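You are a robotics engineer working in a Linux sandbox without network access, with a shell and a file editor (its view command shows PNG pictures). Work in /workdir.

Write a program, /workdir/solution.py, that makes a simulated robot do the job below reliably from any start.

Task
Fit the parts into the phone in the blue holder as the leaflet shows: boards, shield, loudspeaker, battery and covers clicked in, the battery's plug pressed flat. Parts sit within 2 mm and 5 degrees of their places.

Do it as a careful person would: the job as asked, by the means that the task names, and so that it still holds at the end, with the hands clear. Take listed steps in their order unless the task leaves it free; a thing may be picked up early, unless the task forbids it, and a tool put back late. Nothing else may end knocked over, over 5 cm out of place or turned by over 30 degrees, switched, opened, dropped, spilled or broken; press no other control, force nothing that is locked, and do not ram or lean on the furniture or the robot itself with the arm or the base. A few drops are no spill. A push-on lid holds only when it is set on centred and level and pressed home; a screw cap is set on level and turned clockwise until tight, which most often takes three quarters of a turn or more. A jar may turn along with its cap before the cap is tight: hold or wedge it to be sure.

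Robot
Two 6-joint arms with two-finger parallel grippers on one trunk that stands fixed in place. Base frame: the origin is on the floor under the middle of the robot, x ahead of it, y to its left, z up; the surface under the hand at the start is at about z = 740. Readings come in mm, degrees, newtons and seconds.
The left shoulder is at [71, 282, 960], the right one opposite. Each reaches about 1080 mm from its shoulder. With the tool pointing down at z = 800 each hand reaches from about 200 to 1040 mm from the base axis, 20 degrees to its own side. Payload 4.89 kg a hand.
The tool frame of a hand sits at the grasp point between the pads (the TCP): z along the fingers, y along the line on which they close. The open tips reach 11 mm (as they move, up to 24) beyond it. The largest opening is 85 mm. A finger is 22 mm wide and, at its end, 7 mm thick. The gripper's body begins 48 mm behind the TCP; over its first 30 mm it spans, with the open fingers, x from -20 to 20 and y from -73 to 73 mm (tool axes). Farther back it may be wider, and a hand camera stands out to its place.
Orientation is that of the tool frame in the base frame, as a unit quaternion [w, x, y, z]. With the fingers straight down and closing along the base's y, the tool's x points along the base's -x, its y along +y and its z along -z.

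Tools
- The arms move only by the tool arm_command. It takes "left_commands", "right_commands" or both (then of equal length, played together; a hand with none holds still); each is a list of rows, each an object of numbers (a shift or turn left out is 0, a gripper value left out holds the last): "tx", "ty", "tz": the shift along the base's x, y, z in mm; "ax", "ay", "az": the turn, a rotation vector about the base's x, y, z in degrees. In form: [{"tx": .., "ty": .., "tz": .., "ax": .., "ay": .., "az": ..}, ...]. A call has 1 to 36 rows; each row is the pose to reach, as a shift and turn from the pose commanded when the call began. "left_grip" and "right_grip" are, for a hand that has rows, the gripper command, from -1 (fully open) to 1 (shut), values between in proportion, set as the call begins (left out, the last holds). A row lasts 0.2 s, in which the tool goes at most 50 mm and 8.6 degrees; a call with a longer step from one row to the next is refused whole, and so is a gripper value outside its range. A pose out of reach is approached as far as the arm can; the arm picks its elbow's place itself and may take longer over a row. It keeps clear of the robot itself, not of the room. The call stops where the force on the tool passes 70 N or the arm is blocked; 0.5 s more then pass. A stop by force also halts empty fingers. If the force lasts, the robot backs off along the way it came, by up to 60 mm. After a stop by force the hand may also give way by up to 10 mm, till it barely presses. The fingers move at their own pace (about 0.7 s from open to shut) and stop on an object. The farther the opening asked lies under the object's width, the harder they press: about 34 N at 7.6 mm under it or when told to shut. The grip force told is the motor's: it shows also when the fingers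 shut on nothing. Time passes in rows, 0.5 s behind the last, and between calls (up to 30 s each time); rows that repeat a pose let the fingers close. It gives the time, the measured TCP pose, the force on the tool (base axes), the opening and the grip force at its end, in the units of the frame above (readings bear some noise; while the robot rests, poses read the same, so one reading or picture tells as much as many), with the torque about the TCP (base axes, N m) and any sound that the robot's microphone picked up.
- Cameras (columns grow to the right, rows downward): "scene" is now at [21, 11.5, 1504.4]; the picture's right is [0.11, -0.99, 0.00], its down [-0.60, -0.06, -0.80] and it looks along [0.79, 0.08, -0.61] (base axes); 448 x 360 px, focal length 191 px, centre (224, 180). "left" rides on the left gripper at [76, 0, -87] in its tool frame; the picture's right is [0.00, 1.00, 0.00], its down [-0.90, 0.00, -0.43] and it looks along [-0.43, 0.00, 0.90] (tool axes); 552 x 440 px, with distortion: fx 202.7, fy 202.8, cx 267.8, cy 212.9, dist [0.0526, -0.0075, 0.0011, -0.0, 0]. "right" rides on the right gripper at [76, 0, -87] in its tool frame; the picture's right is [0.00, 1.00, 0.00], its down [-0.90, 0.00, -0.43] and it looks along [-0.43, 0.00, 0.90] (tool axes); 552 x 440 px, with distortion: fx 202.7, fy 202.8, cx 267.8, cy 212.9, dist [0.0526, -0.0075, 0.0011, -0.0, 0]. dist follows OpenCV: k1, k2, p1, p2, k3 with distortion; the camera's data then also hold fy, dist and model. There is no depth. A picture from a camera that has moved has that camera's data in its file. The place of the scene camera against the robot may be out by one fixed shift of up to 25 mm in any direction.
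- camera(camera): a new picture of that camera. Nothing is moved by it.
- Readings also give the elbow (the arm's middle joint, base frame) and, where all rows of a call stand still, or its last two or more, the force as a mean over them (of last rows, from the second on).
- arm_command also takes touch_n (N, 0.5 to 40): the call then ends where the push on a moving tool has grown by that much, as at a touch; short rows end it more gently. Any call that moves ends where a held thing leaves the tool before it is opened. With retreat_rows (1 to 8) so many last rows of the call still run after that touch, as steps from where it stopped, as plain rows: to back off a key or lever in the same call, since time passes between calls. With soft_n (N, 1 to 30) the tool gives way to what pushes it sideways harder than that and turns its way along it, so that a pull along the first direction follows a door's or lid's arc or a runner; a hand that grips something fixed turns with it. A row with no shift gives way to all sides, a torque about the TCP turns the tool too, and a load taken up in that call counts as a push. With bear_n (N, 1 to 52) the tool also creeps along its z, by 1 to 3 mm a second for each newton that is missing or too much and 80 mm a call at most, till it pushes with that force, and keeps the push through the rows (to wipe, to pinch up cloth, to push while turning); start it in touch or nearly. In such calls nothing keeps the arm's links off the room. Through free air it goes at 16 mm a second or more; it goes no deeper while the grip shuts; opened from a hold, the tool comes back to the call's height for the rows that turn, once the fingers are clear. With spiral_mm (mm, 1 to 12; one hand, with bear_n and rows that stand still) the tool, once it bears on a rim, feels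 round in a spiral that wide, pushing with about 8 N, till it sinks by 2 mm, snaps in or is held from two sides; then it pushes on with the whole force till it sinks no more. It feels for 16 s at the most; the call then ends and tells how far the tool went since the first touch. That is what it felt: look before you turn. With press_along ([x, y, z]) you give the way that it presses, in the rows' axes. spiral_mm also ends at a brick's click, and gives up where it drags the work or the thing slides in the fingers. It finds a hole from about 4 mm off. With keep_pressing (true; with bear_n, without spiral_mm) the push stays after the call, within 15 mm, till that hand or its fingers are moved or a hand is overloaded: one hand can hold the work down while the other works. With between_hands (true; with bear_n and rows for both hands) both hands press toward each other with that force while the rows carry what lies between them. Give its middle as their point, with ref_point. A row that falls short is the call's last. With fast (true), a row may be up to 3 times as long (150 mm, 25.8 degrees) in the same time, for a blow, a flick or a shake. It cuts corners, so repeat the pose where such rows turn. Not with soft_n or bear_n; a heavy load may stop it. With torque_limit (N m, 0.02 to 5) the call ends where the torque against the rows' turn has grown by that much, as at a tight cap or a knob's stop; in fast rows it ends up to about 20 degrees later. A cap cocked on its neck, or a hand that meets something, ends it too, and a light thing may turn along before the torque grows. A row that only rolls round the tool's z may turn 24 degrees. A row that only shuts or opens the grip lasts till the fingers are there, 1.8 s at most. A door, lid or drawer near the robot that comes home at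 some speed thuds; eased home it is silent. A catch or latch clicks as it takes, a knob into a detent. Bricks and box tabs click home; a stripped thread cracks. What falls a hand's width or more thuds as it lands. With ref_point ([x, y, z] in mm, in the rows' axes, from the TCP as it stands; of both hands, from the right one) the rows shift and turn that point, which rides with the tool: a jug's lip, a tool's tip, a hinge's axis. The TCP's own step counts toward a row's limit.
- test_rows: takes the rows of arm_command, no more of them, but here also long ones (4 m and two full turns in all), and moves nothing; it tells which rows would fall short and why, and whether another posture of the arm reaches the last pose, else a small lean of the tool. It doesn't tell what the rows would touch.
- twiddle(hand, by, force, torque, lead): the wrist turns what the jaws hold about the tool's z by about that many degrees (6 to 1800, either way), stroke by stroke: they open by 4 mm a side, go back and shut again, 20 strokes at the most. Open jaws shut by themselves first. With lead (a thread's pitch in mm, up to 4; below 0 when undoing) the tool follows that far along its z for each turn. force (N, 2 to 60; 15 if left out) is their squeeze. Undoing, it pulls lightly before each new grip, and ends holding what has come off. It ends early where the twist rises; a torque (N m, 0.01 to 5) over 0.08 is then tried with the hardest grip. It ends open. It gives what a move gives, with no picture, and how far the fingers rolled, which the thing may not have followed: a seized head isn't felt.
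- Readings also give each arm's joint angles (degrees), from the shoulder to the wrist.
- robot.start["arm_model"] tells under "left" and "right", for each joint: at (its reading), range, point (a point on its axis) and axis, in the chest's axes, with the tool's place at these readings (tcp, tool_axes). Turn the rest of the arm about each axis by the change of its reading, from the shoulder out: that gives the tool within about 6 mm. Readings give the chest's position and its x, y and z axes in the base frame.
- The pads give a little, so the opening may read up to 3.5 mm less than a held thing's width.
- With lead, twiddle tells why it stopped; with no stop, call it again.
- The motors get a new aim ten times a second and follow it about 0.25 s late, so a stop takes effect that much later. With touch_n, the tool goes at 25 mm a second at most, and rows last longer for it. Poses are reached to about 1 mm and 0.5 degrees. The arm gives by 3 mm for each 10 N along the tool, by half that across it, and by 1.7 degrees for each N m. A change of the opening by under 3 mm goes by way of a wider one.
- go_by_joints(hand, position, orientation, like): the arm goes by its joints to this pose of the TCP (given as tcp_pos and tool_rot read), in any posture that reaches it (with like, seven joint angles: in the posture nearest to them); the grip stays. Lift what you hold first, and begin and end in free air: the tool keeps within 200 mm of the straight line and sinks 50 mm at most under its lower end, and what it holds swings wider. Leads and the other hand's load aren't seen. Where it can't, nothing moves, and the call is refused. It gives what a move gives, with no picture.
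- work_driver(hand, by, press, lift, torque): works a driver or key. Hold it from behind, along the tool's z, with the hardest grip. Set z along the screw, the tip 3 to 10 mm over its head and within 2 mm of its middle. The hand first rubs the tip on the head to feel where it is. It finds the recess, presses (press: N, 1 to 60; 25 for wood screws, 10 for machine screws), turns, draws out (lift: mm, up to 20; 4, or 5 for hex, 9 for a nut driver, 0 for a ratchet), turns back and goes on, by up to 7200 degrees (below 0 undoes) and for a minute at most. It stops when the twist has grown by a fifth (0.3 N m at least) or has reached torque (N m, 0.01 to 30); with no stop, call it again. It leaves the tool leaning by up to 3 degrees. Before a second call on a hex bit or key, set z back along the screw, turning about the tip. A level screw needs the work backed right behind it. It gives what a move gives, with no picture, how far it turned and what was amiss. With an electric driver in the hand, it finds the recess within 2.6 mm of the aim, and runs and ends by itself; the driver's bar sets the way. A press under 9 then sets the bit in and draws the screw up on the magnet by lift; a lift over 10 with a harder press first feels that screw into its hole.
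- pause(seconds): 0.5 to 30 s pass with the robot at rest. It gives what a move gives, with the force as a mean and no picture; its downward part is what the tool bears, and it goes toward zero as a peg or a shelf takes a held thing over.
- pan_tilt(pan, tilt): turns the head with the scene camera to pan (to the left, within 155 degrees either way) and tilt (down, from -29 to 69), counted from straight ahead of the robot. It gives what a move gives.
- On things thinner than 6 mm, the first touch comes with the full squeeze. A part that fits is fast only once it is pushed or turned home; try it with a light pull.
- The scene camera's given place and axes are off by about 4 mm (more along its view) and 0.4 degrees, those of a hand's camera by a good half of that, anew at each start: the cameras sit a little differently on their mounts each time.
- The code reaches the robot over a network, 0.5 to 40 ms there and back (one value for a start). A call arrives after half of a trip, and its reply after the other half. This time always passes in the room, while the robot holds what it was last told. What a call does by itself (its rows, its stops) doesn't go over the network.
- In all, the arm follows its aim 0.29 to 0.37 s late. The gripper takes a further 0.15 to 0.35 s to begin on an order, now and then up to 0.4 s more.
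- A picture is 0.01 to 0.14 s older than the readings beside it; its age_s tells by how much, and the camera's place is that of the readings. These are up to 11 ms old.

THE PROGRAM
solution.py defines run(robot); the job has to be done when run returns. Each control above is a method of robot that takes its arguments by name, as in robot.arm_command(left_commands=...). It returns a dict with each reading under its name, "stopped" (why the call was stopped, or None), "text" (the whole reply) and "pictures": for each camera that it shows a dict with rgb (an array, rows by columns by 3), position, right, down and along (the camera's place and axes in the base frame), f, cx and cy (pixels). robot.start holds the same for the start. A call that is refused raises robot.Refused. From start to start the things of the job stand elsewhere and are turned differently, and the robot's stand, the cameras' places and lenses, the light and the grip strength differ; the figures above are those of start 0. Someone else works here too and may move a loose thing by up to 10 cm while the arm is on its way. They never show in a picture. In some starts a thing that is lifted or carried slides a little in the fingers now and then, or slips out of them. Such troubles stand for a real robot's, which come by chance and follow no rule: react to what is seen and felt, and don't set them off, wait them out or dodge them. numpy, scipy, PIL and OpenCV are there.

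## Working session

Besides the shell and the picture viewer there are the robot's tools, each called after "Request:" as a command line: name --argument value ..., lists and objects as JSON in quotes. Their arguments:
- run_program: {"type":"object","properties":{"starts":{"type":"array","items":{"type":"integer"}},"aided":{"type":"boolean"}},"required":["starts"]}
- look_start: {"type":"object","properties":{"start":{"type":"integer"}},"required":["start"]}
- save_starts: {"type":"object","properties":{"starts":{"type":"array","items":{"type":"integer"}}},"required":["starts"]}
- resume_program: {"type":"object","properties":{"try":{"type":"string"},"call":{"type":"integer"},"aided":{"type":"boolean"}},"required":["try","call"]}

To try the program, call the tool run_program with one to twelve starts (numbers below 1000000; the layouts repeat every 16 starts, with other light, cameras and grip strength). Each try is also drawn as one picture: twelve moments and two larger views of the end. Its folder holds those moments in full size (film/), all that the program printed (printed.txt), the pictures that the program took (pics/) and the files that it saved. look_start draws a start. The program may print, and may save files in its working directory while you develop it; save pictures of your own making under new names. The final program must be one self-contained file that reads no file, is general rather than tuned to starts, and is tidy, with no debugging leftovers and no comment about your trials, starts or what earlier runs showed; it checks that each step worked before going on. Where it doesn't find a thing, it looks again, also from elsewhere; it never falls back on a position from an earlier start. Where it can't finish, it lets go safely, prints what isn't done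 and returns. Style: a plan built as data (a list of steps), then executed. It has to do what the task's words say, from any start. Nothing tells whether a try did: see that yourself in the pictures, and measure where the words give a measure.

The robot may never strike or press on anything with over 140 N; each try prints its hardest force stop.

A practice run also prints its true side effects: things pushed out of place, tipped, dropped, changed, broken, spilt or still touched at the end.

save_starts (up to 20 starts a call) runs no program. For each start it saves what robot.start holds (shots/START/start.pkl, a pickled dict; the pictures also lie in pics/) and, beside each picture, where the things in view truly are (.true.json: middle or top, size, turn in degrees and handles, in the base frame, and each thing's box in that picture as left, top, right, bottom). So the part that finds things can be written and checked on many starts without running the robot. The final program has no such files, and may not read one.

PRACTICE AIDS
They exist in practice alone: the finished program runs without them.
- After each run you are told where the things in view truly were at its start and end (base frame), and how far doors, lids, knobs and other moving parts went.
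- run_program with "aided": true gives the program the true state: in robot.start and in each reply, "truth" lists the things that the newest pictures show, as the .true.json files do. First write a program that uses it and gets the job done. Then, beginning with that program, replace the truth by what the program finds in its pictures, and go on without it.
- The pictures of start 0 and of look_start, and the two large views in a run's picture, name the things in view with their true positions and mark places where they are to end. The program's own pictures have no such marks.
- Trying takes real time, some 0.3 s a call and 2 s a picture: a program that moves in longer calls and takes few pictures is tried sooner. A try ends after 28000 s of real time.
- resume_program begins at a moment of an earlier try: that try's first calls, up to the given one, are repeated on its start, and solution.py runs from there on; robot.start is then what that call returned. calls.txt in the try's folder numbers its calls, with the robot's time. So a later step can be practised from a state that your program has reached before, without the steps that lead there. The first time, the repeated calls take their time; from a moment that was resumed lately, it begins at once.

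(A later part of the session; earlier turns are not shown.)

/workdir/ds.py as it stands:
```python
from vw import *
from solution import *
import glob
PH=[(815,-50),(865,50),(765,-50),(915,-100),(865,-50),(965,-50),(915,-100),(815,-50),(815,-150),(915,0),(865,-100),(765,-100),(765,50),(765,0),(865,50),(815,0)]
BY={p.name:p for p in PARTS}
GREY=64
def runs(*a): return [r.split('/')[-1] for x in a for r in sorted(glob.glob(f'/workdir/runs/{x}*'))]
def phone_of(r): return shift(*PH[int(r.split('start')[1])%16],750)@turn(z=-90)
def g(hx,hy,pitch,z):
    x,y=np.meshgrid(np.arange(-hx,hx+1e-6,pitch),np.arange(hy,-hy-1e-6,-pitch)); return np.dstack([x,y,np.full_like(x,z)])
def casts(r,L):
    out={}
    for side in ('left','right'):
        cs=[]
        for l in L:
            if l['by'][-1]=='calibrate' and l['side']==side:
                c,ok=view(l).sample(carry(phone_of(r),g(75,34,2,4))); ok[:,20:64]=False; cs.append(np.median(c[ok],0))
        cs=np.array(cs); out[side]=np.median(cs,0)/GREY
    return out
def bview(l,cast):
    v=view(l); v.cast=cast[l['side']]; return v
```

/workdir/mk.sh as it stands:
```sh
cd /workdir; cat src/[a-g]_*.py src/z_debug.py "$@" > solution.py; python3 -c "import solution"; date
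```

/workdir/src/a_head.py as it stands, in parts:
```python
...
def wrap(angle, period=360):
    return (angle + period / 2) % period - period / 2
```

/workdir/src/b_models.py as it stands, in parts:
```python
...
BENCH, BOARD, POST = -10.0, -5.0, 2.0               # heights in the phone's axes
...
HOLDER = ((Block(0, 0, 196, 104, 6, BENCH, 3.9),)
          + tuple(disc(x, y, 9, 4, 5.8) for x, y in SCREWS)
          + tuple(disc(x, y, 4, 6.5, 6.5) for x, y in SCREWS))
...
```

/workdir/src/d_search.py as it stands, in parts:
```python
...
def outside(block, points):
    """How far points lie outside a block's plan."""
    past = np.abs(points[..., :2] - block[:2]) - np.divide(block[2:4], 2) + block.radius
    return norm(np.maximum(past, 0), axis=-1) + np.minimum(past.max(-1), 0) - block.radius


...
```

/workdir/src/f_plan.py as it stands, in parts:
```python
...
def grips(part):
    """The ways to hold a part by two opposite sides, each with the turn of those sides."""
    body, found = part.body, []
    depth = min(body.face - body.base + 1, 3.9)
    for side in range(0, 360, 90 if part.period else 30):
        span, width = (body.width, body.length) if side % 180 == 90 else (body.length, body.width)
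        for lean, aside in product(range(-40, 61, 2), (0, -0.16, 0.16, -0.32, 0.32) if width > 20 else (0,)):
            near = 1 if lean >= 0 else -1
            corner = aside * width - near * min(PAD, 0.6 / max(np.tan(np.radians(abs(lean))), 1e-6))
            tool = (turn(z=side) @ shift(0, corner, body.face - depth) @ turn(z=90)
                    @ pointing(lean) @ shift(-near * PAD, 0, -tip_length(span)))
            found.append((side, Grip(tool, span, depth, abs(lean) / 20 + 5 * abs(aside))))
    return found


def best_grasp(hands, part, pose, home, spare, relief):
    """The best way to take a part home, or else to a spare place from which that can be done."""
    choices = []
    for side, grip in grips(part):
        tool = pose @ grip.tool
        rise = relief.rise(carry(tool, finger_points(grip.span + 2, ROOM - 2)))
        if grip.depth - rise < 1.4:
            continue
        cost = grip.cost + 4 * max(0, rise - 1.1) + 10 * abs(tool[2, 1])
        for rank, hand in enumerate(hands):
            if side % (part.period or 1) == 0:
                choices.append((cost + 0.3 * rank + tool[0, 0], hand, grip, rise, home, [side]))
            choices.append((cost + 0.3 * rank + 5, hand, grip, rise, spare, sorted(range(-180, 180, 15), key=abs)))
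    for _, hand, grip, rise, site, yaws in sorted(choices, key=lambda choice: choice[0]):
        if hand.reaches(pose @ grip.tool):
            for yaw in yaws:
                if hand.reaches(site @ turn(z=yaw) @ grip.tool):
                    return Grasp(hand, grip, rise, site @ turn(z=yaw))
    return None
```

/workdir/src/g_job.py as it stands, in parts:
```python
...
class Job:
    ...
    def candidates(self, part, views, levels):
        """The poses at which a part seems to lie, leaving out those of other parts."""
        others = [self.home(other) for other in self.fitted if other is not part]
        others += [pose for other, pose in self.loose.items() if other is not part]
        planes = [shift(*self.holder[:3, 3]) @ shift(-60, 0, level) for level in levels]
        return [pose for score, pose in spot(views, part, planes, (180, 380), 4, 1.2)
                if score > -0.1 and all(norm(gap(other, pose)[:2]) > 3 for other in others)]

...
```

```bash
cd /workdir && cat src/g_job.py src/z_debug.py; cat d16.py
```

```text
# ---------------------------------------------------------------- the job

SURE, LIKELY = 0.2, 0.08        # likenesses
LOOKOUTS = ((760, 0), (850, -60), (650, 0), (760, 250), (760, -250))
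STATIONS = ((-50, -30), (20, 70), (-70, 170), (-60, 290), (40, 210))    # ahead of and beside the phone
CALIBRATION = ((0, 0, 70), (-75, 0, 30), (-25, 22, 35), (25, 0, 30), (75, 0, 30))   # spin, lean, height


def freedoms(part):
    return FLAT if part.period else (0, 1)


class Job:
    def __init__(self, robot):
        self.hands = [Hand(robot, "left"), Hand(robot, "right")]
        self.hand = None
        self.holder = self.phone = None
        self.overview = {}      # each hand's newest views of the bench
        self.stands = []        # the parts boards and their posts
        self.loose = {}         # where each part that is still to be fitted was last seen
        self.fitted = []

    def use(self, hand):
        """Makes a hand the one at work, with the other one out of the way."""
        if hand is not self.hand:
            self.hand = None
            next(other for other in self.hands if other is not hand).park()
            hand.move(shift(660, 100 * hand.outward, BENCH_HEIGHT + 190) @ pointing(), step=45)
            self.hand = hand
        return hand

    def hands_for(self, point):
        """Both hands, the one on the side of a point first; over the phone, the one at work."""
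        aside = point[1] - self.holder[1, 3]
        return sorted(self.hands, key=lambda hand: -hand.outward * aside - 220 * (hand is self.hand))

    def reach_over(self, site, opening, least_lean=0):
        """Takes a hand that gets to a site, and tells its pose there."""
        for hand in self.hands_for(site[:3, 3]):
            pose = hand.over(site, opening, least_lean)
            if pose is not None:
                self.use(hand)
                return pose
        raise Trouble("it is out of reach")

    def home(self, part):
        return self.phone @ shift(*part.place)

    def offset(self, part, pose):
        """How far a part is from its place: along the phone's x, y and z, and in its turn."""
        seen = inv(self.home(part)) @ pose
        return np.r_[seen[:3, 3], wrap(yaw_of(seen), part.period) if part.period else 0]

    def relief(self, without):
        things = self.stands + [(self.holder, HOLDER), (self.phone, SHELL + POCKETS)]
        things += [(self.home(part), part.blocks) for part in self.fitted]
        things += [(pose, part.blocks) for part, pose in self.loose.items() if part is not without]
        if BATTERY in self.loose:
            things.append((self.loose[BATTERY], (RAISED_PLUG,)))
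        return Relief(things)

    # ------------------------------------------------------------ looking

    def find_phone(self):
        hand = self.use(self.hands[0])
        for x, y in LOOKOUTS:
            view = hand.look_from(hand.towards(shift(x, y, BENCH_HEIGHT + 200), WIDEST, 15))
            for pose, length, width in patches([view], shift(x, y, BENCH_HEIGHT - BENCH), 350,
                                               lambda red, green, blue: (blue > 1.4 * red) & (blue > green)):
                if abs(length - HOLDER[0].length) < 25 and abs(width - HOLDER[0].width) < 25:
                    self.holder = fit([view], HOLDER, pose, scales=(4, 2))[0]
                    return
        raise Trouble("the blue holder is not in sight")

    def calibrate(self, side):
        """Measures the phone, and on it the mount, the sharpness and the colours of a hand's camera."""
        hand = self.use(next(hand for hand in self.hands if hand.side == side))
        middle = self.holder[:3, 3] + (0, 25 * hand.outward, 0)
        site = shift(*middle) @ turn(z=np.degrees(np.arctan2(*(middle - hand.root)[1::-1])) / 2)
        views = [hand.look_from(hand.towards(site @ shift(30, 0, height), WIDEST, lean, spin))
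                 for spin, lean, height in CALIBRATION]
        pose, _ = fit_mount(views, HOLDER, self.holder, FLAT, (4, 2))
        pose, _ = max((fit(views, EMPTY_PHONE, pose @ turn(z=yaw), scales=(2,)) for yaw in (0, 180)),
                      key=lambda found: found[1])
        pose, match = fit_mount(views, EMPTY_PHONE, pose, FLAT, (2, 1))
        if match < 0.8:
            raise Trouble("the holder does not show an empty phone")
        self.holder = self.phone = pose if self.phone is None else moved(pose, gap(pose, self.phone) / 2)
        hand.mount, hand.blur = views[0].mount, views[0].blur
        ends = carry(pose, np.hstack([grid((14, 34), 2) + (x, 0, 4) for x in (-60, -48, 64)]))
        hand.cast = np.median(np.vstack([colours[seen] for colours, seen in
                                         (view.sample(ends) for view in views)]), 0) / GREY
        self.survey(hand)

    def survey(self, hand, ahead=0, aside=0):
        self.use(hand)
        sites = [shift(*self.holder[:3, 3]) @ shift(x + ahead, (y + aside) * hand.outward, 100) for x, y in STATIONS]
        self.overview[hand] = [hand.look_from(hand.towards(site, WIDEST)) for site in sites]

    def candidates(self, part, views, levels):
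        """The poses at which a part seems to lie, leaving out those of other parts."""
        others = [self.home(other) for other in self.fitted if other is not part]
        others += [pose for other, pose in self.loose.items() if other is not part]
        planes = [shift(*self.holder[:3, 3]) @ shift(-60, 0, level) for level in levels]
        return [pose for score, pose in spot(views, part, planes, (180, 380), 4, 1.2)
                if score > -0.1 and all(norm(gap(other, pose)[:2]) > 3 for other in others)]

    def find_parts(self):
        views = sum(self.overview.values(), [])
        boards = patches(views, shift(*self.holder[:3, 3]) @ shift(-60, 0, BOARD), (220, 400),
                         lambda red, green, blue: (blue > 0.85 * red) & (red > 0.87 * blue) & (green > 0.9 * GREY))
        self.stands = [(pose, (Block(0, 0, length, width, 0, 0, 0),)) for pose, length, width in boards
                       if 150 < width and length < 240]
        for part in PARTS:
            for pose in self.candidates(part, views, (POST,))[:1]:
                self.loose[part] = pose
                self.stands.append((pose, (Block(0, 0, part.body.length - 4, part.body.width - 4, 0, 0, 0),)))

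    def inspect(self, part, point):
        """Looks closely, from two sides, for a part near a point: its likeness and its pose."""
        opening, aside = min(WIDEST, part.body.length + 40), point[1] - self.holder[1, 3]
        site = shift(point[0] - 8, point[1], BENCH_HEIGHT + 40)
        above = self.reach_over(site, opening)
        inward = -np.sign(aside) if abs(aside) > 110 else self.hand.outward
        beside = self.hand.towards(site @ shift(11, 70 * inward, 5), opening)
        views = [self.hand.look_from(pose, opening) for pose in (beside, above)]
        if abs(aside) < 80 and abs(point[0] - self.holder[0, 3]) < 40:
            self.follow_phone(views)
        score, pose = locate(views, part, point)
        levels = np.array([self.holder[2, 3] + POST, self.relief(part).under(pose[:3, 3]) - part.body.base])
        on_board = abs(aside) > 100 and abs(levels[0] - pose[2, 3]) < 2
        drop = levels[0 if on_board else 1] - pose[2, 3]
        if tilt_of(pose) < 0.1 and abs(drop) < (2 if on_board else 1.4):
            pose = fit(views, part.blocks, up(pose, drop), freedoms(part), (1,))[0]
        return score, pose

    def follow_phone(self, views):
        """The phone lies loose in its holder; this notices if it has shifted there."""
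        marks = BRASS_DOTS + tuple(pocket(part) for part in POCKETED if part not in self.fitted) + BAY_MARKS
        if LOUDSPEAKER not in self.fitted:
            pose, match = fit(views, marks, self.phone, scales=(1,))
            if match > 0.8 and norm(gap(self.phone, pose)) > 1:
                self.phone = pose

    def find(self, part):
        """Looks for a part where it was last seen, then all over the bench."""
        if part in self.loose:
            score, pose = self.inspect(part, self.loose.pop(part)[:3, 3])
            if score > LIKELY:
                return pose
        first, second = sorted(self.hands, key=lambda hand: hand is not self.hand)
        best = (LIKELY, None)
        for hand, ahead, aside in ((first, 0, 0), (first, -50, -40), (second, 0, 0)):
            self.survey(hand, ahead, aside)
            for guess in self.candidates(part, self.overview[hand], (BENCH, BOARD, 0, DECK)):
                if any(hand.over(shift(*guess[:3, 3]), WIDEST) is not None for hand in self.hands):
                    best = max(best, self.inspect(part, guess[:3, 3]), key=lambda found: found[0])
                if best[0] > SURE:
                    return best[1]
        if best[1] is None:
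            raise Trouble("it is not in sight")
        return best[1]

    def in_hand(self, part, held):
        """Looks how a part sits between the pads, which centre and square it."""
        view = self.hand.look()
        found = [fit([view], part.blocks, view.tool @ held @ shift(*along), (0, 1), (1,))
                 for along in np.outer((0, -2.5, 2.5), np.cross(held[1, :3], (0, 0, 1)))]
        pose, match = max(found, key=lambda f: f[1] + 0.15 * (f is found[0]))
        if not self.hand.holding or match < 0.5:
            raise Trouble("it is not in the fingers")
        return frame((inv(view.tool) @ pose)[:3, 3] * (1, 0, 1), held[:3, :3]), view

    # ------------------------------------------------------------ handling

    def pick(self, part, pose, grasp):
        """Takes a part up. Returns its pose in the tool's axes."""
        hand, grip = self.use(grasp.hand), grasp.grip
        opening, grounded = min(WIDEST, grip.span + ROOM), grasp.rise > -0.5
        hand.travel(up(pose @ grip.tool, 14), opening, rest=2)
        for _ in range(4):
            target = up(pose @ grip.tool, max(0, grasp.rise))
            hand.move(up(target, 5.5), step=4, rest=1)
            hand.settle(up(target, 5.5), (1, 0.3, 1) if opening - grip.span < 3 else (1, 0.8, 1.5))
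            view = hand.look()
            if spot([view], part, [pose], 0, 1, 0.8)[0][0] < -0.1:
                raise Trouble("it is no longer there")
            touched = hand.touch(up(target, -3 * grounded))
            if not touched or gap(target, hand.pose)[2] < 1.3:
                break
            pose = fit([view], part.blocks, pose, freedoms(part), (1,))[0]
        else:
            raise Trouble("the fingers do not get down beside it")
        if touched:
            hand.move(up(hand.aim, -1))
        elif opening - grip.span > 3:
            hand.settle(target, (1.2, 1.2, 0.4), hop=(0.7, 0.7, 2))
            hand.set_opening(grip.span + 2, rest=2)
        hand.set_opening(grip.span - (8 if part is BATTERY else 2.5))
        held = frame((inv(hand.pose) @ pose)[:3, 3] * (1, 0, 1), inv(grip.tool)[:3, :3])
        if not hand.holding:
            raise Trouble("the fingers closed on nothing")
        hand.move(up(hand.aim, max(10, self.holder[2, 3] + 14 - pose[2, 3])), step=6, rest=2)
        return self.in_hand(part, held)[0]

    def put(self, part, held, grasp):
        """Carries a part low over the clearest ground, and lets it go just over its goal."""
        hand, span = self.hand, grasp.grip.span
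        del self.loose[part]
        relief = self.relief(part)
        underside = carry(held, grid(np.divide(part.body[2:4], 2) + 1, 2).reshape(-1, 3) + (0, 0, part.body.base - 0.5))
        load = np.r_[finger_points(span, 6), underside]

        def at_height(tool, height):
            return up(tool, height - carry(tool, load)[:, 2].min())

        def release_pose(goal):
            tool = goal @ inv(held)
            return up(tool, relief.rise(carry(tool, load)) + 0.7)

        start, end = (hand.aim @ held)[:3, 3], grasp.goal[:3, 3]
        corners = [end] + list(self.holder[:3, 3] + grid((40, 200), 20).reshape(-1, 3) - (120, 0, 0))
        corner, highest = relief.way(start, end, corners, part)
        release = release_pose(grasp.goal)
        hand.move(*(at_height(tool, highest + 5) for tool in (hand.aim, shift(*corner - end) @ release, release)),
                  step=25, rest=3)
        self.loose[part] = grasp.goal
        now, view = self.in_hand(part, held)
        held = now if norm(gap(held, now)) > 1.2 else moved(held, gap(held, now) / 2)
        seen, match = fit([view], HOLDER, self.holder, scales=(1,))
        drift = gap(grasp.goal, seen @ inv(self.holder) @ grasp.goal)
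        release = release_pose(moved(grasp.goal, drift / 2) if match > 0.8 and norm(drift) < 1.5 else grasp.goal)
        hand.move(release, step=3, rest=1)
        hand.settle(release, (0.3, 0.3, 0.6))
        hand.sounds = ""
        hand.set_opening(min(WIDEST, span + 4))
        hand.move(up(hand.aim, 8), step=4)

    def press(self, part, offset):
        """Presses a part that lies at its place down with the shut fingertips. Tells if it is home."""
        middle = self.home(part) @ shift(3 * (part is CHARGING_BOARD), 0, part.top)
        seated = self.reach_over(middle @ turn(z=90), 0, 20)
        hand = self.hand

        def height():
            return gap(seated, hand.pose)[2]

        def is_home():
            return "snap" in hand.sounds if part.clicks else height() < 0.7

        askew = norm(offset[:2]) > 1.5 or abs(offset[3]) > 4.5
        start = middle @ shift(*offset[:2]) @ turn(z=offset[3]) @ inv(middle) @ seated if askew else seated
        hand.travel(up(start, 16), 0)
        hand.move(up(start, 7), step=4, rest=1)
        hand.settle(up(start, 7), (0.8, 0.6, 2))
        if not hand.touch(up(start, -3)):
            raise Trouble("there is nothing to press")
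        pressed = up(seated, height() - 3)
        hand.move(up(hand.aim, -3), pressed, step=1, rest=2)
        if not is_home() and part.clicks:
            hand.move(up(pressed, -5), pressed, step=1.5, rest=1)
        if not is_home():
            ring = [shift(radius * np.cos(i * np.pi / 4), radius * np.sin(i * np.pi / 4), 0.5) @ pressed
                    for i, radius in enumerate(np.r_[np.linspace(0.5, 1.8, 16), np.linspace(1.8, 0, 4)])]
            hand.move(*ring, up(pressed, -8 if part.clicks else -2), step=1.5, rest=2)
            askew = True
        done = is_home() and (part.clicks or not askew and height() > -0.9)
        hand.move(up(hand.aim, gap(hand.aim, hand.pose)[2] + 10), step=3)
        return done

    def let_go(self):
        """Sets down whatever the hand at work holds, and lifts the fingers away."""
        hand = self.hand
        if hand is None:
            return
        if hand.holding:
            hand.touch(up(hand.aim, -40))
            hand.set_opening(min(WIDEST, hand.opening + 6))
        hand.move(up(hand.aim, 10), step=4)

    # ------------------------------------------------------------ the steps

    def fit_part(self, part):
        """Looks where a part lies and does what that calls for, till the part is home."""
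        presses, reason = 0, "it does not go into its place"
        for _ in range(14):
            pose = self.loose[part] = self.find(part)
            offset = self.offset(part, pose)
            try:
                if norm(offset[:2]) < 3.5 and abs(offset[3]) < 20 and presses < 3:
                    presses += 1
                    if self.press(part, offset):
                        del self.loose[part]
                        self.fitted.append(part)
                        return
                    continue
                presses = 0
                spare = self.holder @ shift(0, -130, BENCH - part.body.base)
                grasp = best_grasp(self.hands_for(pose[:3, 3]), part, pose, self.home(part), spare, self.relief(part))
                if grasp is None:
                    raise Trouble("it lies where the fingers cannot get at it")
                self.put(part, self.pick(part, pose, grasp), grasp)
            except Trouble as trouble:
                reason = str(trouble)
                print(f"The {part.name}: {reason}. Looking again.")
                self.let_go()
        raise Trouble(reason)

    def press_plug(self):
        """Follows the plug's arc down with the shut fingertips, then feels that it lies flat."""
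        def site(angle):
            return self.phone @ shift(-31, 7.5, 7.5) @ turn(y=angle) @ shift(-12) @ turn(y=-angle) @ turn(z=90)

        flat = self.reach_over(site(0), 0, 20)
        arc = [site(angle) @ inv(site(0)) @ flat for angle in range(70, -1, -10)]
        for push in (5, 8, 12):
            self.hand.travel(up(arc[0], 8), 0, rest=4)
            self.hand.move(*arc, up(flat, -push), step=1.5, rest=3)
            height = gap(flat, self.hand.pose)[2]
            self.hand.move(up(flat, 14), step=3)
            if height < 0.2:
                return
        raise Trouble("it does not go flat")

    def clear_hands(self):
        if self.hand is not None:
            self.hand.park()
        self.hand = None


Step = namedtuple("Step", "words action arguments", defaults=[()])


def fitting(*parts):
    return [Step(f"fit the {part.name}", Job.fit_part, (part,)) for part in parts]


PLAN = [
    Step("find the phone", Job.find_phone),
    Step("measure the phone with the left camera", Job.calibrate, ("left",)),
    Step("measure the phone with the right camera", Job.calibrate, ("right",)),
    Step("find the parts", Job.find_parts),
    *fitting(FRONT_CAMERA, EARPIECE, WIDE_CAMERA, MAIN_CAMERA, MAIN_BOARD, SHIELD,
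             MOTOR, CHARGING_BOARD, LOUDSPEAKER, ANTENNA_COVER, BATTERY),
    Step("press the battery's plug flat", Job.press_plug),
    *fitting(MAIN_COVER),
]


def run(robot):
    job = Job(robot)
    for number, step in enumerate(PLAN):
        try:
            step.action(job, *step.arguments)
        except (Trouble, robot.Refused) as trouble:
            print(f"Could not {step.words}: {trouble}.")
            print("Not done: " + "; ".join(left.words for left in PLAN[number:]) + ".")
            break
    else:
        print("All parts are fitted and the plug is flat.")
    try:
        job.let_go()
        job.clear_hands()
    except (Trouble, robot.Refused) as trouble:
        print(f"Could not take the hand away: {trouble}.")


import pickle, time, traceback
np.set_printoptions(precision=2, suppress=True, linewidth=200)
cv2.setNumThreads(1)
LOG = []; TRUTH = {}; CALLS = []; EVENTS = []; STATE = {}
class Spy:
    def __init__(s, r):
        s.r = r; s.start = r.start; s.Refused = r.Refused; s.n = 0; s.note(r.start); STATE['spy'] = s
    def note(s, rep):
        for t in rep.get('truth') or []: TRUTH[t['name']] = t
    def __getattr__(s, name):
        def call(**k):
            rep = getattr(s.r, name)(**k); s.n += 1; s.note(rep)
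            ex = [l.split('; the commanded')[0] for l in rep['text'].split('\n') if not l.startswith(('clock', 'left_', 'right_', 'chest', 'head', 'left joints', 'right joints', 'truth', 'taken')) and 'changed by as much' not in l and 'stops so far' not in l]
            if ex: print('   #', s.n, ex)
            CALLS.append((s.n, name, k, {a: b for a, b in rep.items() if a not in ('pictures', 'truth', 'text')}))
            return rep
        return call
_look = Hand.look
def look(s):
    v = _look(s)
    LOG.append(dict(n=s.robot.n, side=s.side, png=cv2.imencode('.png', v.rgb.astype(np.uint8))[1], lens=v.lens, dist=v.distortion, tool=v.tool, opening=s.opening, mount=v.mount, blur=v.blur, cast=v.cast,
                    by=[f.name for f in traceback.extract_stack()[:-1] if f.name not in ('look_from', 'wrapped', '<listcomp>')][-3:], truth=dict(TRUTH), notes={}))
    v.notes = LOG[-1]['notes']
    return v
Hand.look = look
def tr(part):
    t = TRUTH.get(part.name)
    return '' if not t else f"T{t['centre']} {t['yaw']} tilt {t['tilt']} {t['foot_top_z']}".replace('.0', '')
def P(pose): return f"{pose[:3, 3].round(1)} {yaw_of(pose):.1f} tilt {tilt_of(pose):.0f}"
def ev(kind, part, text, **k):
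    print(f"[{STATE['spy'].n}] {kind} {part.name[:14] if part else ''} {text}"); EVENTS.append(dict(n=STATE['spy'].n, kind=kind, part=part and part.name, truth=part and TRUTH.get(part.name), **k))
def after(cls, name, report):
    inner = getattr(cls, name)
    def wrapped(*a, **k):
        r = inner(*a, **k); report(r, *a, **k); return r
    setattr(cls, name, wrapped)
after(Job, 'calibrate', lambda r, j, side: ev('CALIB', None, f"{side} {P(j.phone)} blur {j.hand.blur:.2f} cast {j.hand.cast}", phone=j.phone))
after(Job, 'find_parts', lambda r, j: ev('PARTS', None, f"{len(j.loose)} boards {[(P(p), round(b[0].length), round(b[0].width)) for p, b in j.stands if b[0].length > 100]} wrong {[p.name for p, q in j.loose.items() if p.name in TRUTH and norm(q[:2, 3] - TRUTH[p.name]['centre'][:2]) > 4]}"))
after(Job, 'inspect', lambda r, j, part, point: ev('SEE', part, f"{r[0]:.2f} " + (f"off {j.offset(part, r[1])} tilt {tilt_of(r[1]):.0f}" if norm(j.offset(part, r[1])[:2]) < 9 else P(r[1])) + f" {tr(part)}" + (f" PHONE {gap(j.holder, j.phone)}" if j.phone is not j.holder else ''), score=r[0], pose=r[1], off=j.offset(part, r[1])))
after(Job, 'in_hand', lambda r, j, part, held: ev('HELD', part, f"{gap(held, r[0])[:3]} w {j.hand.opening} F {j.hand.reading('gripper_force')} {tr(part)}", pose=r[1].tool @ r[0], d=gap(held, r[0])[:3]))
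after(Job, 'press', lambda r, j, part, off: ev('PRESS', part, f"{r} {j.hand.sounds}", ok=r))
after(Job, 'press_plug', lambda r, j: ev('PLUG', None, ''))
_best = best_grasp
def best_grasp(hands, part, pose, home, spare, relief):
    g = _best(hands, part, pose, home, spare, relief)
    t = None if g is None else pose @ g.grip.tool
    ev('GRASP', part, 'none' if g is None else f"{g.hand.side} lean {np.degrees(np.arcsin(-t[2, 0])):.0f} head {wrap(yaw_of(t) + 180):.0f} span {g.grip.span} rise {g.rise:.1f} cost {g.grip.cost:.1f} {'home' if norm(gap(home, g.goal)[:3]) < 1 else 'spare ' + P(g.goal)}")
    return g
PLAN = [Step(s.words, getattr(Job, s.action.__name__), s.arguments) for s in PLAN]
_run = run
def run(robot):
    t = time.time()
    try: _run(Spy(robot))
    except Exception: print(traceback.format_exc())
    pickle.dump(LOG, open('log.pkl', 'wb')); pickle.dump(CALLS, open('calls.pkl', 'wb')); pickle.dump(EVENTS, open('events.pkl', 'wb'))
    print('real', round(time.time() - t), 'cpu', round(time.process_time()))
    print('\n' * 4000)
from ds import *
import time
ims=[]
class R: 
    start=pickle.load(open('shots/0/start.pkl','rb')); n=0
S.STATE['spy']=R
for r in runs('016'):
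    L=load(r); cast=casts(r,L); ph=phone_of(r)
    for l in L[:2]:
        v=view(l); print(r,[(P(fit([v],HOLDER,p,scales=(4,2))[0]),round(a),round(b)) for p,a,b in patches([v],shift(760,0,750),350,lambda red,green,blue:(blue>1.4*red)&(blue>green))],ph[:2,3])
    sv=[l for l in L if l['notes'].get('kind')=='survey' and l['notes']['tag']=='start']; S.TRUTH.update(sv[-1]['truth'])
    j=Job(R); j.holder=j.phone=ph; j.overview={0:[bview(l,cast) for l in sv]}; t0=time.time(); j.find_parts(); t1=time.time()
    rel=j.relief(None); im=cv2.cvtColor(((rel.heights-738)*9).clip(0,255).astype(np.uint8),8); o=[]
    for st in PLAN[4:]:
        if not st.arguments: continue
        p=st.arguments[0]; pose=j.loose[p]
        g=S._best(j.hands_for(pose[:3,3]),p,pose,j.home(p),ph@shift(0,-130,-10),j.relief(p)); t=pose@g.grip.tool
        del j.loose[p]; rel=j.relief(p); a,b=pose[:3,3],g.goal[:3,3]
        c,h=rel.way(a,b,[b]+list(ph[:3,3]+grid((40,200),20).reshape(-1,3)-(120,0,0)),p); j.fitted.append(p)
        o.append(f"{g.hand.side[0]}{np.degrees(np.arcsin(-t[2,0])):.0f}/{g.rise:.0f}/{h-740:.0f}"+('' if norm(b-j.home(p)[:3,3])<1 else 'SPARE'))
        cv2.polylines(im,[rel.cells(np.array([a,c,b]))],False,tuple(int(x) for x in np.array(COLOURS[p.body.material][::-1])*2.5),1,cv2.LINE_AA)
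    print('   ',*o,round(t1-t0),round(time.time()-t1))
    x,y=rel.cells(ph[:3,3]); ims.append(np.ascontiguousarray(im[y-370:y+370,x-200:x+110].transpose(1,0,2)[::-1,::-1]))
sheet(ims,2,'pics/v.png')
```

```bash
cd /workdir && cat ds.py vw.py calls.py hist.py; cat shots/0/pics/*left*.true.json 2>/dev/null | head -c 1500; ls shots/0 shots/0/pics; ls runs | tail -12
```

```text
from vw import *
from solution import *
import glob
PH=[(815,-50),(865,50),(765,-50),(915,-100),(865,-50),(965,-50),(915,-100),(815,-50),(815,-150),(915,0),(865,-100),(765,-100),(765,50),(765,0),(865,50),(815,0)]
BY={p.name:p for p in PARTS}
GREY=64
def runs(*a): return [r.split('/')[-1] for x in a for r in sorted(glob.glob(f'/workdir/runs/{x}*'))]
def phone_of(r): return shift(*PH[int(r.split('start')[1])%16],750)@turn(z=-90)
def g(hx,hy,pitch,z):
    x,y=np.meshgrid(np.arange(-hx,hx+1e-6,pitch),np.arange(hy,-hy-1e-6,-pitch)); return np.dstack([x,y,np.full_like(x,z)])
def casts(r,L):
    out={}
    for side in ('left','right'):
        cs=[]
        for l in L:
            if l['by'][-1]=='calibrate' and l['side']==side:
                c,ok=view(l).sample(carry(phone_of(r),g(75,34,2,4))); ok[:,20:64]=False; cs.append(np.median(c[ok],0))
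        cs=np.array(cs); out[side]=np.median(cs,0)/GREY
    return out
def bview(l,cast):
    v=view(l); v.cast=cast[l['side']]; return v
import pickle,sys,cv2,numpy as np
import solution as S
def load(run): return pickle.load(open(f'/workdir/runs/{run}/log.pkl','rb'))
def view(l):
    rgb=cv2.imdecode(l['png'],1); fx,fy,cx,cy=l['lens']
    return S.View(dict(rgb=rgb,f=fx,fy=fy,cx=cx,cy=cy,dist=l['dist']),l['tool'],l['opening'],l['mount'],l['blur'],l.get('cast',1.0))
def crop(v,at=None,half=(50,40),k=4,shapes=(),text=''):
    p=v.pixels(S.carry(S.inv(v.camera),at if at is not None else S.carry(v.tool,(0,0,28))))
    x0,y0=int(p[0])-half[0],int(p[1])-half[1]
    M=np.array([[k,0,-k*x0+(k-1)/2],[0,k,-k*y0+(k-1)/2]],float)
    im=cv2.warpAffine(v.rgb.astype(np.uint8),M,(2*half[0]*k,2*half[1]*k),flags=cv2.INTER_CUBIC)[...,::-1].copy()
    for blocks,pose,col in shapes:
        for b in blocks:
            q=v.pixels(S.carry(S.inv(v.camera)@pose,np.insert(S.outline(b),2,max(b.face,b.base),1)))
            cv2.polylines(im,[((q@M[:,:2].T+M[:,2])*16).astype(np.int32)],True,col,1,cv2.LINE_AA,4)
    cv2.putText(im,text,(3,14),0,.5,(0,255,255),1)
    return im
def sheet(ims,cols,name):
    while len(ims)%cols: ims.append(np.zeros_like(ims[0]))
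    cv2.imwrite(name,np.vstack([np.hstack(ims[i:i+cols]) for i in range(0,len(ims),cols)]))
if __name__=='__main__':
    L=load(sys.argv[1]); ns=[]
    for a in sys.argv[2].split(','):
        a=a.split('-'); ns+=[l for l in L if int(a[0])<=l['n']<=int(a[-1])]
    k=int(sys.argv[3]) if len(sys.argv)>3 else 4
    if k==1: sheet([cv2.putText(view(l).rgb.astype(np.uint8)[...,::-1].copy(),str(l['n']),(3,14),0,.5,(0,255,255),1) for l in ns],min(3,len(ns)),'/workdir/pics/v.png')
    else: sheet([crop(view(l),half=(200//k,160//k),k=k,text=f"{l['n']} {l['by'][-1]}") for l in ns],min(4,len(ns)),'/workdir/pics/v.png')
import pickle,sys,numpy as np
C=pickle.load(open(f'/workdir/runs/{sys.argv[1]}/calls.pkl','rb')); a,b=map(int,sys.argv[2].split('-'))
for n,name,k,r in C:
    if a<=n<=b:
        if name!='arm_command': print(n,name); continue
        s='left' if 'left_commands' in k else 'right'; rows=k[s+'_commands']
        print(n,len(rows),[round(v,1) for v in rows[-1].values()],{a:(round(85*(1-b)/2,1) if 'grip' in a else b) for a,b in k.items() if 'commands' not in a},r['clock'],r[s+'_tcp_pos'],r[s+'_wrist_force'],r[s+'_grip_width'],r[s+'_gripper_force'],(r['stopped'] or '')[:70],r.get('heard',''))
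import pickle,sys
L=pickle.load(open(f'runs/{sys.argv[1]}/log.pkl','rb'))
last={}
for l in L:
    for n,t in l['truth'].items():
        k=(t.get('centre'),t.get('yaw'),t.get('tilt'),t.get('foot_top_z'))
        if n in last and last[n]!=k and (len(sys.argv)<3 or any(a in n for a in sys.argv[2:])): print(l['n'],n,k)
        last[n]=k
{"time_s": 0.0, "things": [{"name": "main camera", "centre": [699.0, 189.0, 755.0], "size": [14.0, 14.0, 5.0], "yaw": -93.0, "tilt": 0, "foot_top_z": [752.0, 757.0], "box": [179, 184, 189, 193]}, {"name": "wide camera", "centre": [768.0, 240.0, 755.0], "size": [11.0, 11.0, 5.0], "yaw": -107.0, "tilt": 0, "foot_top_z": [752.0, 757.0], "box": [215, 221, 222, 228]}, {"name": "front camera", "centre": [690.0, 131.0, 754.0], "size": [8.0, 8.0, 4.0], "yaw": -95.0, "tilt": 0, "foot_top_z": [752.0, 756.0], "box": [146, 181, 153, 187]}, {"name": "earpiece", "centre": [709.0, 250.0, 754.0], "size": [7.0, 15.0, 4.0], "yaw": -104.0, "tilt": 0, "foot_top_z": [752.0, 756.0], "box": [218, 190, 224, 199]}, {"name": "vibration motor", "centre": [821.0, 118.0, 754.0], "size": [10.0, 10.0, 4.0], "yaw": -99.0, "tilt": 0, "foot_top_z": [752.0, 756.0], "box": [156, 246, 162, 251]}, {"name": "main board", "centre": [759.0, 183.0, 754.0], "size": [32.0, 47.0, 3.0], "yaw": -96.0, "tilt": 0, "foot_top_z": [752.0, 755.0], "box": [177, 207, 196, 231]}, {"name": "copper shield can", "centre": [749.0, 122.0, 752.0], "size": [20.0, 25.0, 2.0], "yaw": -103.0, "tilt": 0, "foot_top_z": [751.0, 753.0], "box": [147, 207, 158, 222]}, {"name": "charging board", "centre": [870.0, -320.0, 754.0], "size": [22.0, 26.0, 4.0], "yaw": -98.0, "tilt": 0, "foot_top_z": [752.0, 756.0]}, {"name": "loudspeaker box", "centre": [883.0, -267.0, 754.0], "size": [22.0, 22.0, 5.0], "yaw": -109.0,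 "tilt": 0, "foot_top_z": [752.0, 75shots/0:
pics
start.pkl

shots/0/pics:
000_left.json
000_left.png
000_left.true.json
000_right.json
000_right.png
000_right.true.json
000_scene.json
000_scene.png
000_scene.true.json
015_start28
015_start29
015_start3
015_start31
016_start0
016_start10
016_start11
016_start21
016_start6
016_start7
016_start8
016_start9
```

```bash
cd /workdir && cat e7.py | head -150; cat x_common.py | head -120
```

```text
def run(robot):
    left = Hand(robot, 'left'); right = Hand(robot, 'right')
    left.move(shift(680, 150, 980) @ pointing()); left.look(); left.move(shift(730, 50, 930) @ pointing()); left.look();  park(left)
    right.move(shift(720, -250, 930) @ pointing()); right.look()
    phone = shift(*TRUTH['empty phone frame']['centre'][:2], 750) @ turn(z=-90)
    calibrate(right, phone)
    for n in range(3):
        if all(p.name in TRUTH for p in (CHARGING_BOARD, LOUDSPEAKER, ANTENNA_COVER, BATTERY)): break
        right.move(shift(*TRUTH['battery parts board']['centre'][:2], 900 - 20 * n) @ pointing(10)); right.look()
    park(right); calibrate(left, phone); active = left
    for n in range(3):
        if all(p.name in TRUTH for p in PARTS): break
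        left.move(shift(*TRUTH['small parts board']['centre'][:2], 880 - 20 * n) @ shift(0, -30) @ pointing(10)); left.look()
    for part in (FRONT_CAMERA, EARPIECE, WIDE_CAMERA, MAIN_CAMERA, MAIN_BOARD, SHIELD, MOTOR, CHARGING_BOARD, LOUDSPEAKER, ANTENNA_COVER, BATTERY, MAIN_COVER):
        for attempt in range(2):
            pose = truth_pose(part)
            hands = [left, right] if pose[1, 3] > phone[1, 3] else [right, left]
            hand, lean, pose, spin = choose(hands, part, pose)
            if hand is not active: park(active); active = hand; hand.move(up(pose @ grip_of(part, lean), 130))
            held = pick(hand, part, pose, lean)
            if held is not None: break
        else: continue
        local = place(hand, part, held, lean, spin, rng.uniform(-.8, .8, 2))
        press(hand, part, local, spin)
        if part is BATTERY: plug(hand)
    park(active)

rng = np.random.default_rng()
def calib_poses(hand, phone):
    centre = carry(phone, (-25 * hand.outward, 0, 42))
    heading = np.degrees(np.arctan2(*(centre - hand.root)[1::-1])) * 0.5
    poses = []
    for spin, extra, up in ((0, 0, 40), (-75, 0, 0), (-25, 22, 5), (25, 0, 0), (75, 0, 0)):
        for back in range(0, 200, 5):
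            lean = extra + min(back, 40) * 0.3
            pose = shift(*centre) @ turn(z=heading) @ shift(30 - back, 0, up) @ pointing(lean) @ turn(z=spin)
            if hand.reaches(pose): break
        poses.append(pose)
    return poses

def calibrate(hand, phone):
    views = []
    for pose in calib_poses(hand, phone):
        hand.move(pose, rest=3, opening=85); views.append(hand.look())
    phone, m = fit_mount(views, HOLDER + BAY_MARKS, phone, FLAT, (4, 2))
    phone, m = fit_mount(views, EMPTY_PHONE, phone, FLAT, (1,))
    hand.mount, hand.blur, hand.phone = views[0].mount, views[0].blur, phone
    print('calib', hand.side, to_six(phone), m, to_six(inv(MOUNT) @ views[0].mount), views[0].blur, 'call', hand.robot.n)
    return phone

def up(pose, z): return moved(pose, np.array([0, 0, z, 0, 0, 0.]))
def park(hand): hand.move(up(hand.aim, 90), shift(600, 380 * hand.outward, 980) @ pointing())

def settle(hand, target, tol=(0.3, 0.3, 0.6), tries=15):
    bias = np.zeros(6)
    for i in range(tries):
        miss = gap(hand.pose, target)
        if np.all(np.abs(miss[:3]) <= np.add(tol, 0.02 * i)): break
        bias[:3] += 0.15 * miss[:3]
        aim = moved(target, bias)
        hand.play([moved(aim, np.array([1.5, 1.5, 2, 0, 0, 0])), aim, aim])
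    return i, miss[:3]

def truth_pose(part):
    t = TRUTH[part.name]
    return shift(t['centre'][0], t['centre'][1], 752 if t['foot_top_z'][0] > 749 else t['foot_top_z'][0] - part.body.base) @ turn(z=t['yaw'])

def tr(part):
    t = TRUTH[part.name]; p = TRUTH['empty phone frame']['centre']
    return f"truth dx {-(t['centre'][1]-p[1]) - part.place[0]:.2f} dy {t['centre'][0]-p[0] - part.place[1]:.2f} yaw {t['yaw']+90} tilt {t['tilt']} z {t['foot_top_z']}"

GRIP = {'front camera': .3, 'earpiece': .3, 'wide camera': 1, 'main camera': 1.2, 'vibration motor': .5, 'loudspeaker box': 1.5, 'yellow-edged phone battery': 1,
        'main board': -0.4, 'charging board': -0.4, 'copper shield can': -1.5, 'main board cover': -2, 'white antenna cover': -2}
def grip_of(part, lean):
    g = GRIP[part.name]; h = part.body.face - g; t = np.tan(np.radians(lean))
    y = -min(PAD, h * (1 / max(t, 1e-6) - t) / 3)
    if part is BATTERY: y = -20
    return shift(0, y, g) @ turn(z=90) @ by_corner(lean, part.body.length)

def choose(hands, part, pose):
    spins = [0] if part.period else sorted(range(-60, 61, 10), key=abs)
    if not part.period: pose = frame(pose[:3, 3], hands[0].phone[:3, :3])
    for lean in range(0, 46, 2):
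        for hand in hands:
            grip = grip_of(part, lean)
            a = [s for s in spins if hand.reaches(pose @ turn(z=s) @ grip, up(pose @ turn(z=s) @ grip, 25))]
            goal = hand.phone @ shift(*part.place)
            b = [s for s in spins if hand.reaches(goal @ turn(z=s) @ grip, up(goal @ turn(z=s) @ grip, 25))]
            if a and b: return hand, lean, pose @ turn(z=a[0]), b[0]

def free_of(part): return FLAT if part.period else (0, 1)

def pick(hand, part, pose, lean):
    w = part.body.length
    grip = grip_of(part, lean)
    hand.move(up(hand.aim, 20), up(pose @ grip, 50), up(pose @ grip, 15), opening=min(85, w + 20), rest=2)
    v = hand.look()
    now = truth_pose(part)
    if norm(gap(now, pose)[:3]) > 2: print('  MOVED', to_six(pose), to_six(now)); return None
    pose, m = fit([v], part.blocks, pose, free_of(part), (1,))
    print('==', part.name, hand.side, 'lean', lean, 'found', to_six(pose), m)
    hand.move(up(pose @ grip, 6), opening=min(85, w + 12), rest=2)
    if part is BATTERY:
        for i in range(10):
            print('  settle', settle(hand, up(pose @ grip, 4.5), (1, 0.3, 1)))
            ok = hand.move(pose @ grip, step=0.8, touch_n=2); show(hand, 'down')
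            if ok and abs(gap(hand.pose, pose @ grip)[2]) < 1.2: break
            hand.move(up(hand.pose, 3))
            pose, m = fit([hand.look()], part.blocks, pose, free_of(part), (1,))
    else:
        hand.move(pose @ grip, step=3, rest=1)
        print('  settle', settle(hand, pose @ grip, (1, 0.7, 0.35)))
    pose, m = fit([hand.look()], part.blocks, pose, free_of(part), (1,))
    before = inv(hand.pose) @ pose
    sq = rng.choice([1.8, 2.5, 3.2]) if w < 12 else 8 if part is BATTERY else 4
    hand.set_opening(w - sq); show(hand, f'closed {sq}')
    hand.move(up(hand.aim, 15), step=8, rest=1)
    v = hand.look()
    held, m2 = fit([v], part.blocks, v.tool @ before, free_of(part), (1,))
    held = inv(v.tool) @ held
    print('  before', to_six(grip @ before), round(m, 2), 'held', to_six(grip @ held), round(m2, 2), TRUTH[part.name]['foot_top_z'], TRUTH[part.name]['tilt'], hand.opening, hand.reading('gripper_force'))
    if hand.reading('gripper_force') < 1.5: print('  MISSED'); return None
    return held

def place(hand, part, held, lean, spin, err):
    w = part.body.length; phone = hand.phone
    tip = 7.5 if part in (MAIN_BOARD, SHIELD) else 9.1
    def goal_of(held):
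        goal = shift(*part.place) @ shift(*err) @ turn(z=spin) @ inv(held)
        goal[2, 3] = tip + by_corner(lean, w)[2, 3]
        return goal
    goal = goal_of(held)
    hand.move(up(phone @ goal, 12), up(phone @ goal, 2), rest=2)
    v = hand.look()
    local, m = fit([v], EMPTY_PHONE, phone, scales=(1,))
    now, m2 = fit([v], part.blocks, v.tool @ held, free_of(part), (1,)); now = inv(v.tool) @ now
    print('  phone', gap(phone, local), round(m, 2), 'slid', to_six(inv(held) @ now), round(m2, 2), tr(part))
    local = moved(phone, gap(phone, local) / 2)
    hand.move(local @ goal, step=2, rest=1)
    print('  settle', settle(hand, local @ goal)); show(hand, 'hover')
    v = hand.look()
    print('  RELEASE', part.name, 'kin', gap(shift(*part.place), inv(local) @ v.tool @ held), tr(part))
    hand.set_opening(min(85, w + 4)); show(hand, 'open')
    hand.move(up(hand.aim, 5), step=5)
    hand.move(up(hand.aim, 5), opening=min(85, w + 40), rest=3)
    check(hand, part, local)
```

```bash
cd /workdir && export OMP_NUM_THREADS=1 OPENBLAS_NUM_THREADS=1 && python3 - <<'E'
import re
p='src/f_plan.py'; s=open(p).read()
s=s.replace("abs(lean) / 20 + 5 * abs(aside)","max(lean / 20, -lean / 8) + 5 * abs(aside)")
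a=s.index("        cost = grip.cost + 4 *"); b=s.index("    for _, hand, grip, rise, site")
s=s[:a]+'''        cost = grip.cost + 4 * max(0, rise - 1.1) + 10 * abs(tool[2, 1]) + tool[0, 0]
        for site, step, detour in ((home, part.period or 15, 0), (spare, 15, 8)):
            yaws = sorted(range(0, 360, step), key=lambda yaw: abs(wrap(side + yaw)))
            choices += [(cost + rank + detour + abs(wrap(side + yaws[0])) / 45, hand, grip, rise, site, yaws)
                        for rank, hand in enumerate(hands)]
'''+s[b:]
open(p,'w').write(s)
p='src/g_job.py'; s=open(p).read()
s=s.replace('''            for pose in self.candidates(part, views, (POST,))[:1]:
''','''            for pose in [pose for pose in self.candidates(part, views, (POST,)) if not self.over_holder(pose)][:1]:
''')
s=s.replace('''    def offset(self, part, pose):''','''    def over_holder(self, pose):
        return outside(HOLDER[0], (inv(self.holder) @ pose)[:3, 3]) < 0

    def offset(self, part, pose):''')
open(p,'w').write(s)
E
sh mk.sh && python3 d16.py
```

```text
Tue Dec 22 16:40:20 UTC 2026
016_start0 [('[812.9 -49.2 750. ] 90.0 tilt 0', 194, 106)] [815. -50.]
016_start0 [('[813.9 -49.5 750. ] 90.0 tilt 0', 194, 102)] [815. -50.]
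[0] PARTS  12 boards [('[770.  176.7 745. ] 170.7 tilt 0', 199, 180), ('[ 826.4 -309.8  745. ] 167.1 tilt 0', 200, 180)] wrong []
    l0/-6/18 l0/-6/18 l0/-7/18 l0/-7/18 l0/-6/18 l0/-5/18 l12/-6/18 r0/-6/18 r0/-8/18 r0/-4/26 r0/-8/18 l0/-4/18 11 1
016_start10 [('[866.1 -98.9 750. ] 90.1 tilt 0', 194, 106)] [ 865. -100.]
016_start10 [('[866.4 -99.4 750. ] 90.1 tilt 0', 196, 106)] [ 865. -100.]
[0] PARTS  12 boards [('[841.3 140.8 745. ] 178.3 tilt 0', 199, 179), ('[ 816.3 -346.9  745. ] 10.9 tilt 0', 200, 180)] wrong []
    l10/-6/18 l4/-6/18 l2/-7/18 l0/-7/18 l10/-6/18 l10/-5/18 l30/-6/18 r0/-6/18 r0/-8/18 r0/-4/18 r0/-8/18 l10/-4/18 13 1
016_start11 [('[760.4 -97.9 750. ] 90.0 tilt 0', 196, 104)] [ 765. -100.]
016_start11 [('[761.9 -98.1 750. ] 89.7 tilt 0', 196, 98)] [ 765. -100.]
[0] PARTS  12 boards [('[731.3 149.  745. ] 174.1 tilt 0', 199, 180), ('[ 729.4 -363.5  745. ] 20.0 tilt 0', 200, 181)] wrong []
    l0/-6/18 l0/-6/18 l0/-7/18 l0/-7/18 l0/-6/18 l0/-5/18 l8/-6/18 r0/-6/18 r0/-8/18 r0/-4/18 r0/-8/18 l0/-4/18 13 1
016_start21 [('[960.5 -49.3 750. ] 90.2 tilt 0', 194, 110)] [965. -50.]
016_start21 [('[962.1 -49.9 750. ] 89.9 tilt 0', 196, 108)] [965. -50.]
[0] PARTS  12 boards [('[873. 199. 745.] 180.0 tilt 0', 192, 178), ('[ 932.6 -287.5  745. ] 21.0 tilt 0', 200, 180)] wrong []
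    l30/-6/18 l24/-6/18 l20/-7/18 l16/-7/18 l28/-6/18 l28/-5/18 r36/-6/18 r14/-6/18 r8/-8/18 r16/-4/18 r14/-8/18 l28/-4/18 12 1
016_start6 [('[ 914.9 -104.3  750. ] 89.9 tilt 0', 194, 108)] [ 915. -100.]
016_start6 [('[ 914.4 -104.5  750. ] 90.1 tilt 0', 198, 108)] [ 915. -100.]
[0] PARTS  12 boards [('[858.9 115.3 745. ] 173.7 tilt 0', 199, 180), ('[ 933.9 -323.6  745. ] 11.6 tilt 0', 200, 180)] wrong []
    l22/-6/18 l18/-6/18 l14/-7/18 l12/-7/18 l22/-6/18 l22/-5/18 r18/-6/18 r4/-6/18 r4/-8/18 r6/-4/18 r0/-8/18 l22/-4/18 12 1
016_start7 [('[815.  -51.5 750. ] 89.8 tilt 0', 196, 106)] [815. -50.]
016_start7 [('[815.7 -52.  750. ] 89.8 tilt 0', 196, 104)] [815. -50.]
[0] PARTS  12 boards [('[736.  189.4 745. ] 14.6 tilt 0', 199, 180), ('[ 763.9 -257.5  745. ] 173.9 tilt 0', 199, 180)] wrong []
    l0/-6/18 l0/-6/18 l0/-7/18 l0/-7/18 l0/-6/18 l0/-5/18 l12/-6/18 r0/-6/18 r0/-8/18 r0/-4/18 r0/-8/18 l0/-4/18 12 1
016_start8 [('[ 813.1 -151.9  750. ] 90.2 tilt 0', 196, 104)] [ 815. -150.]
016_start8 [('[ 813.6 -151.1  750. ] 89.9 tilt 0', 196, 104)] [ 815. -150.]
[0] PARTS  12 boards [('[725.2  67.5 745. ] 8.7 tilt 0', 200, 180), ('[ 741.7 -386.6  745. ] 173.0 tilt 0', 200, 181)] wrong []
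    l6/-6/18 l0/-6/18 l0/-7/18 l0/-7/18 l4/-6/18 l4/-5/18 r0/-6/18 r0/-6/26 r0/-8/18 r0/-4/18 r0/-8/18 l4/-4/18 12 1
016_start9 [('[909.1  -0.6 750. ] 89.8 tilt 0', 192, 108)] [915.   0.]
016_start9 [('[911.9  -0.6 750. ] 89.9 tilt 0', 190, 106)] [915.   0.]
[0] PARTS  12 boards [('[857.3 247.3 745. ] 9.9 tilt 0', 199, 180), ('[ 880.3 -235.1  745. ] 13.7 tilt 0', 200, 181)] wrong []
    l10/-6/18 l6/-6/18 l0/-7/18 l0/-7/18 l10/-6/18 l10/-5/18 l26/-6/18 r8/-6/18 r0/-8/18 r8/-4/18 r8/-8/18 l8/-4/18 12 1
```

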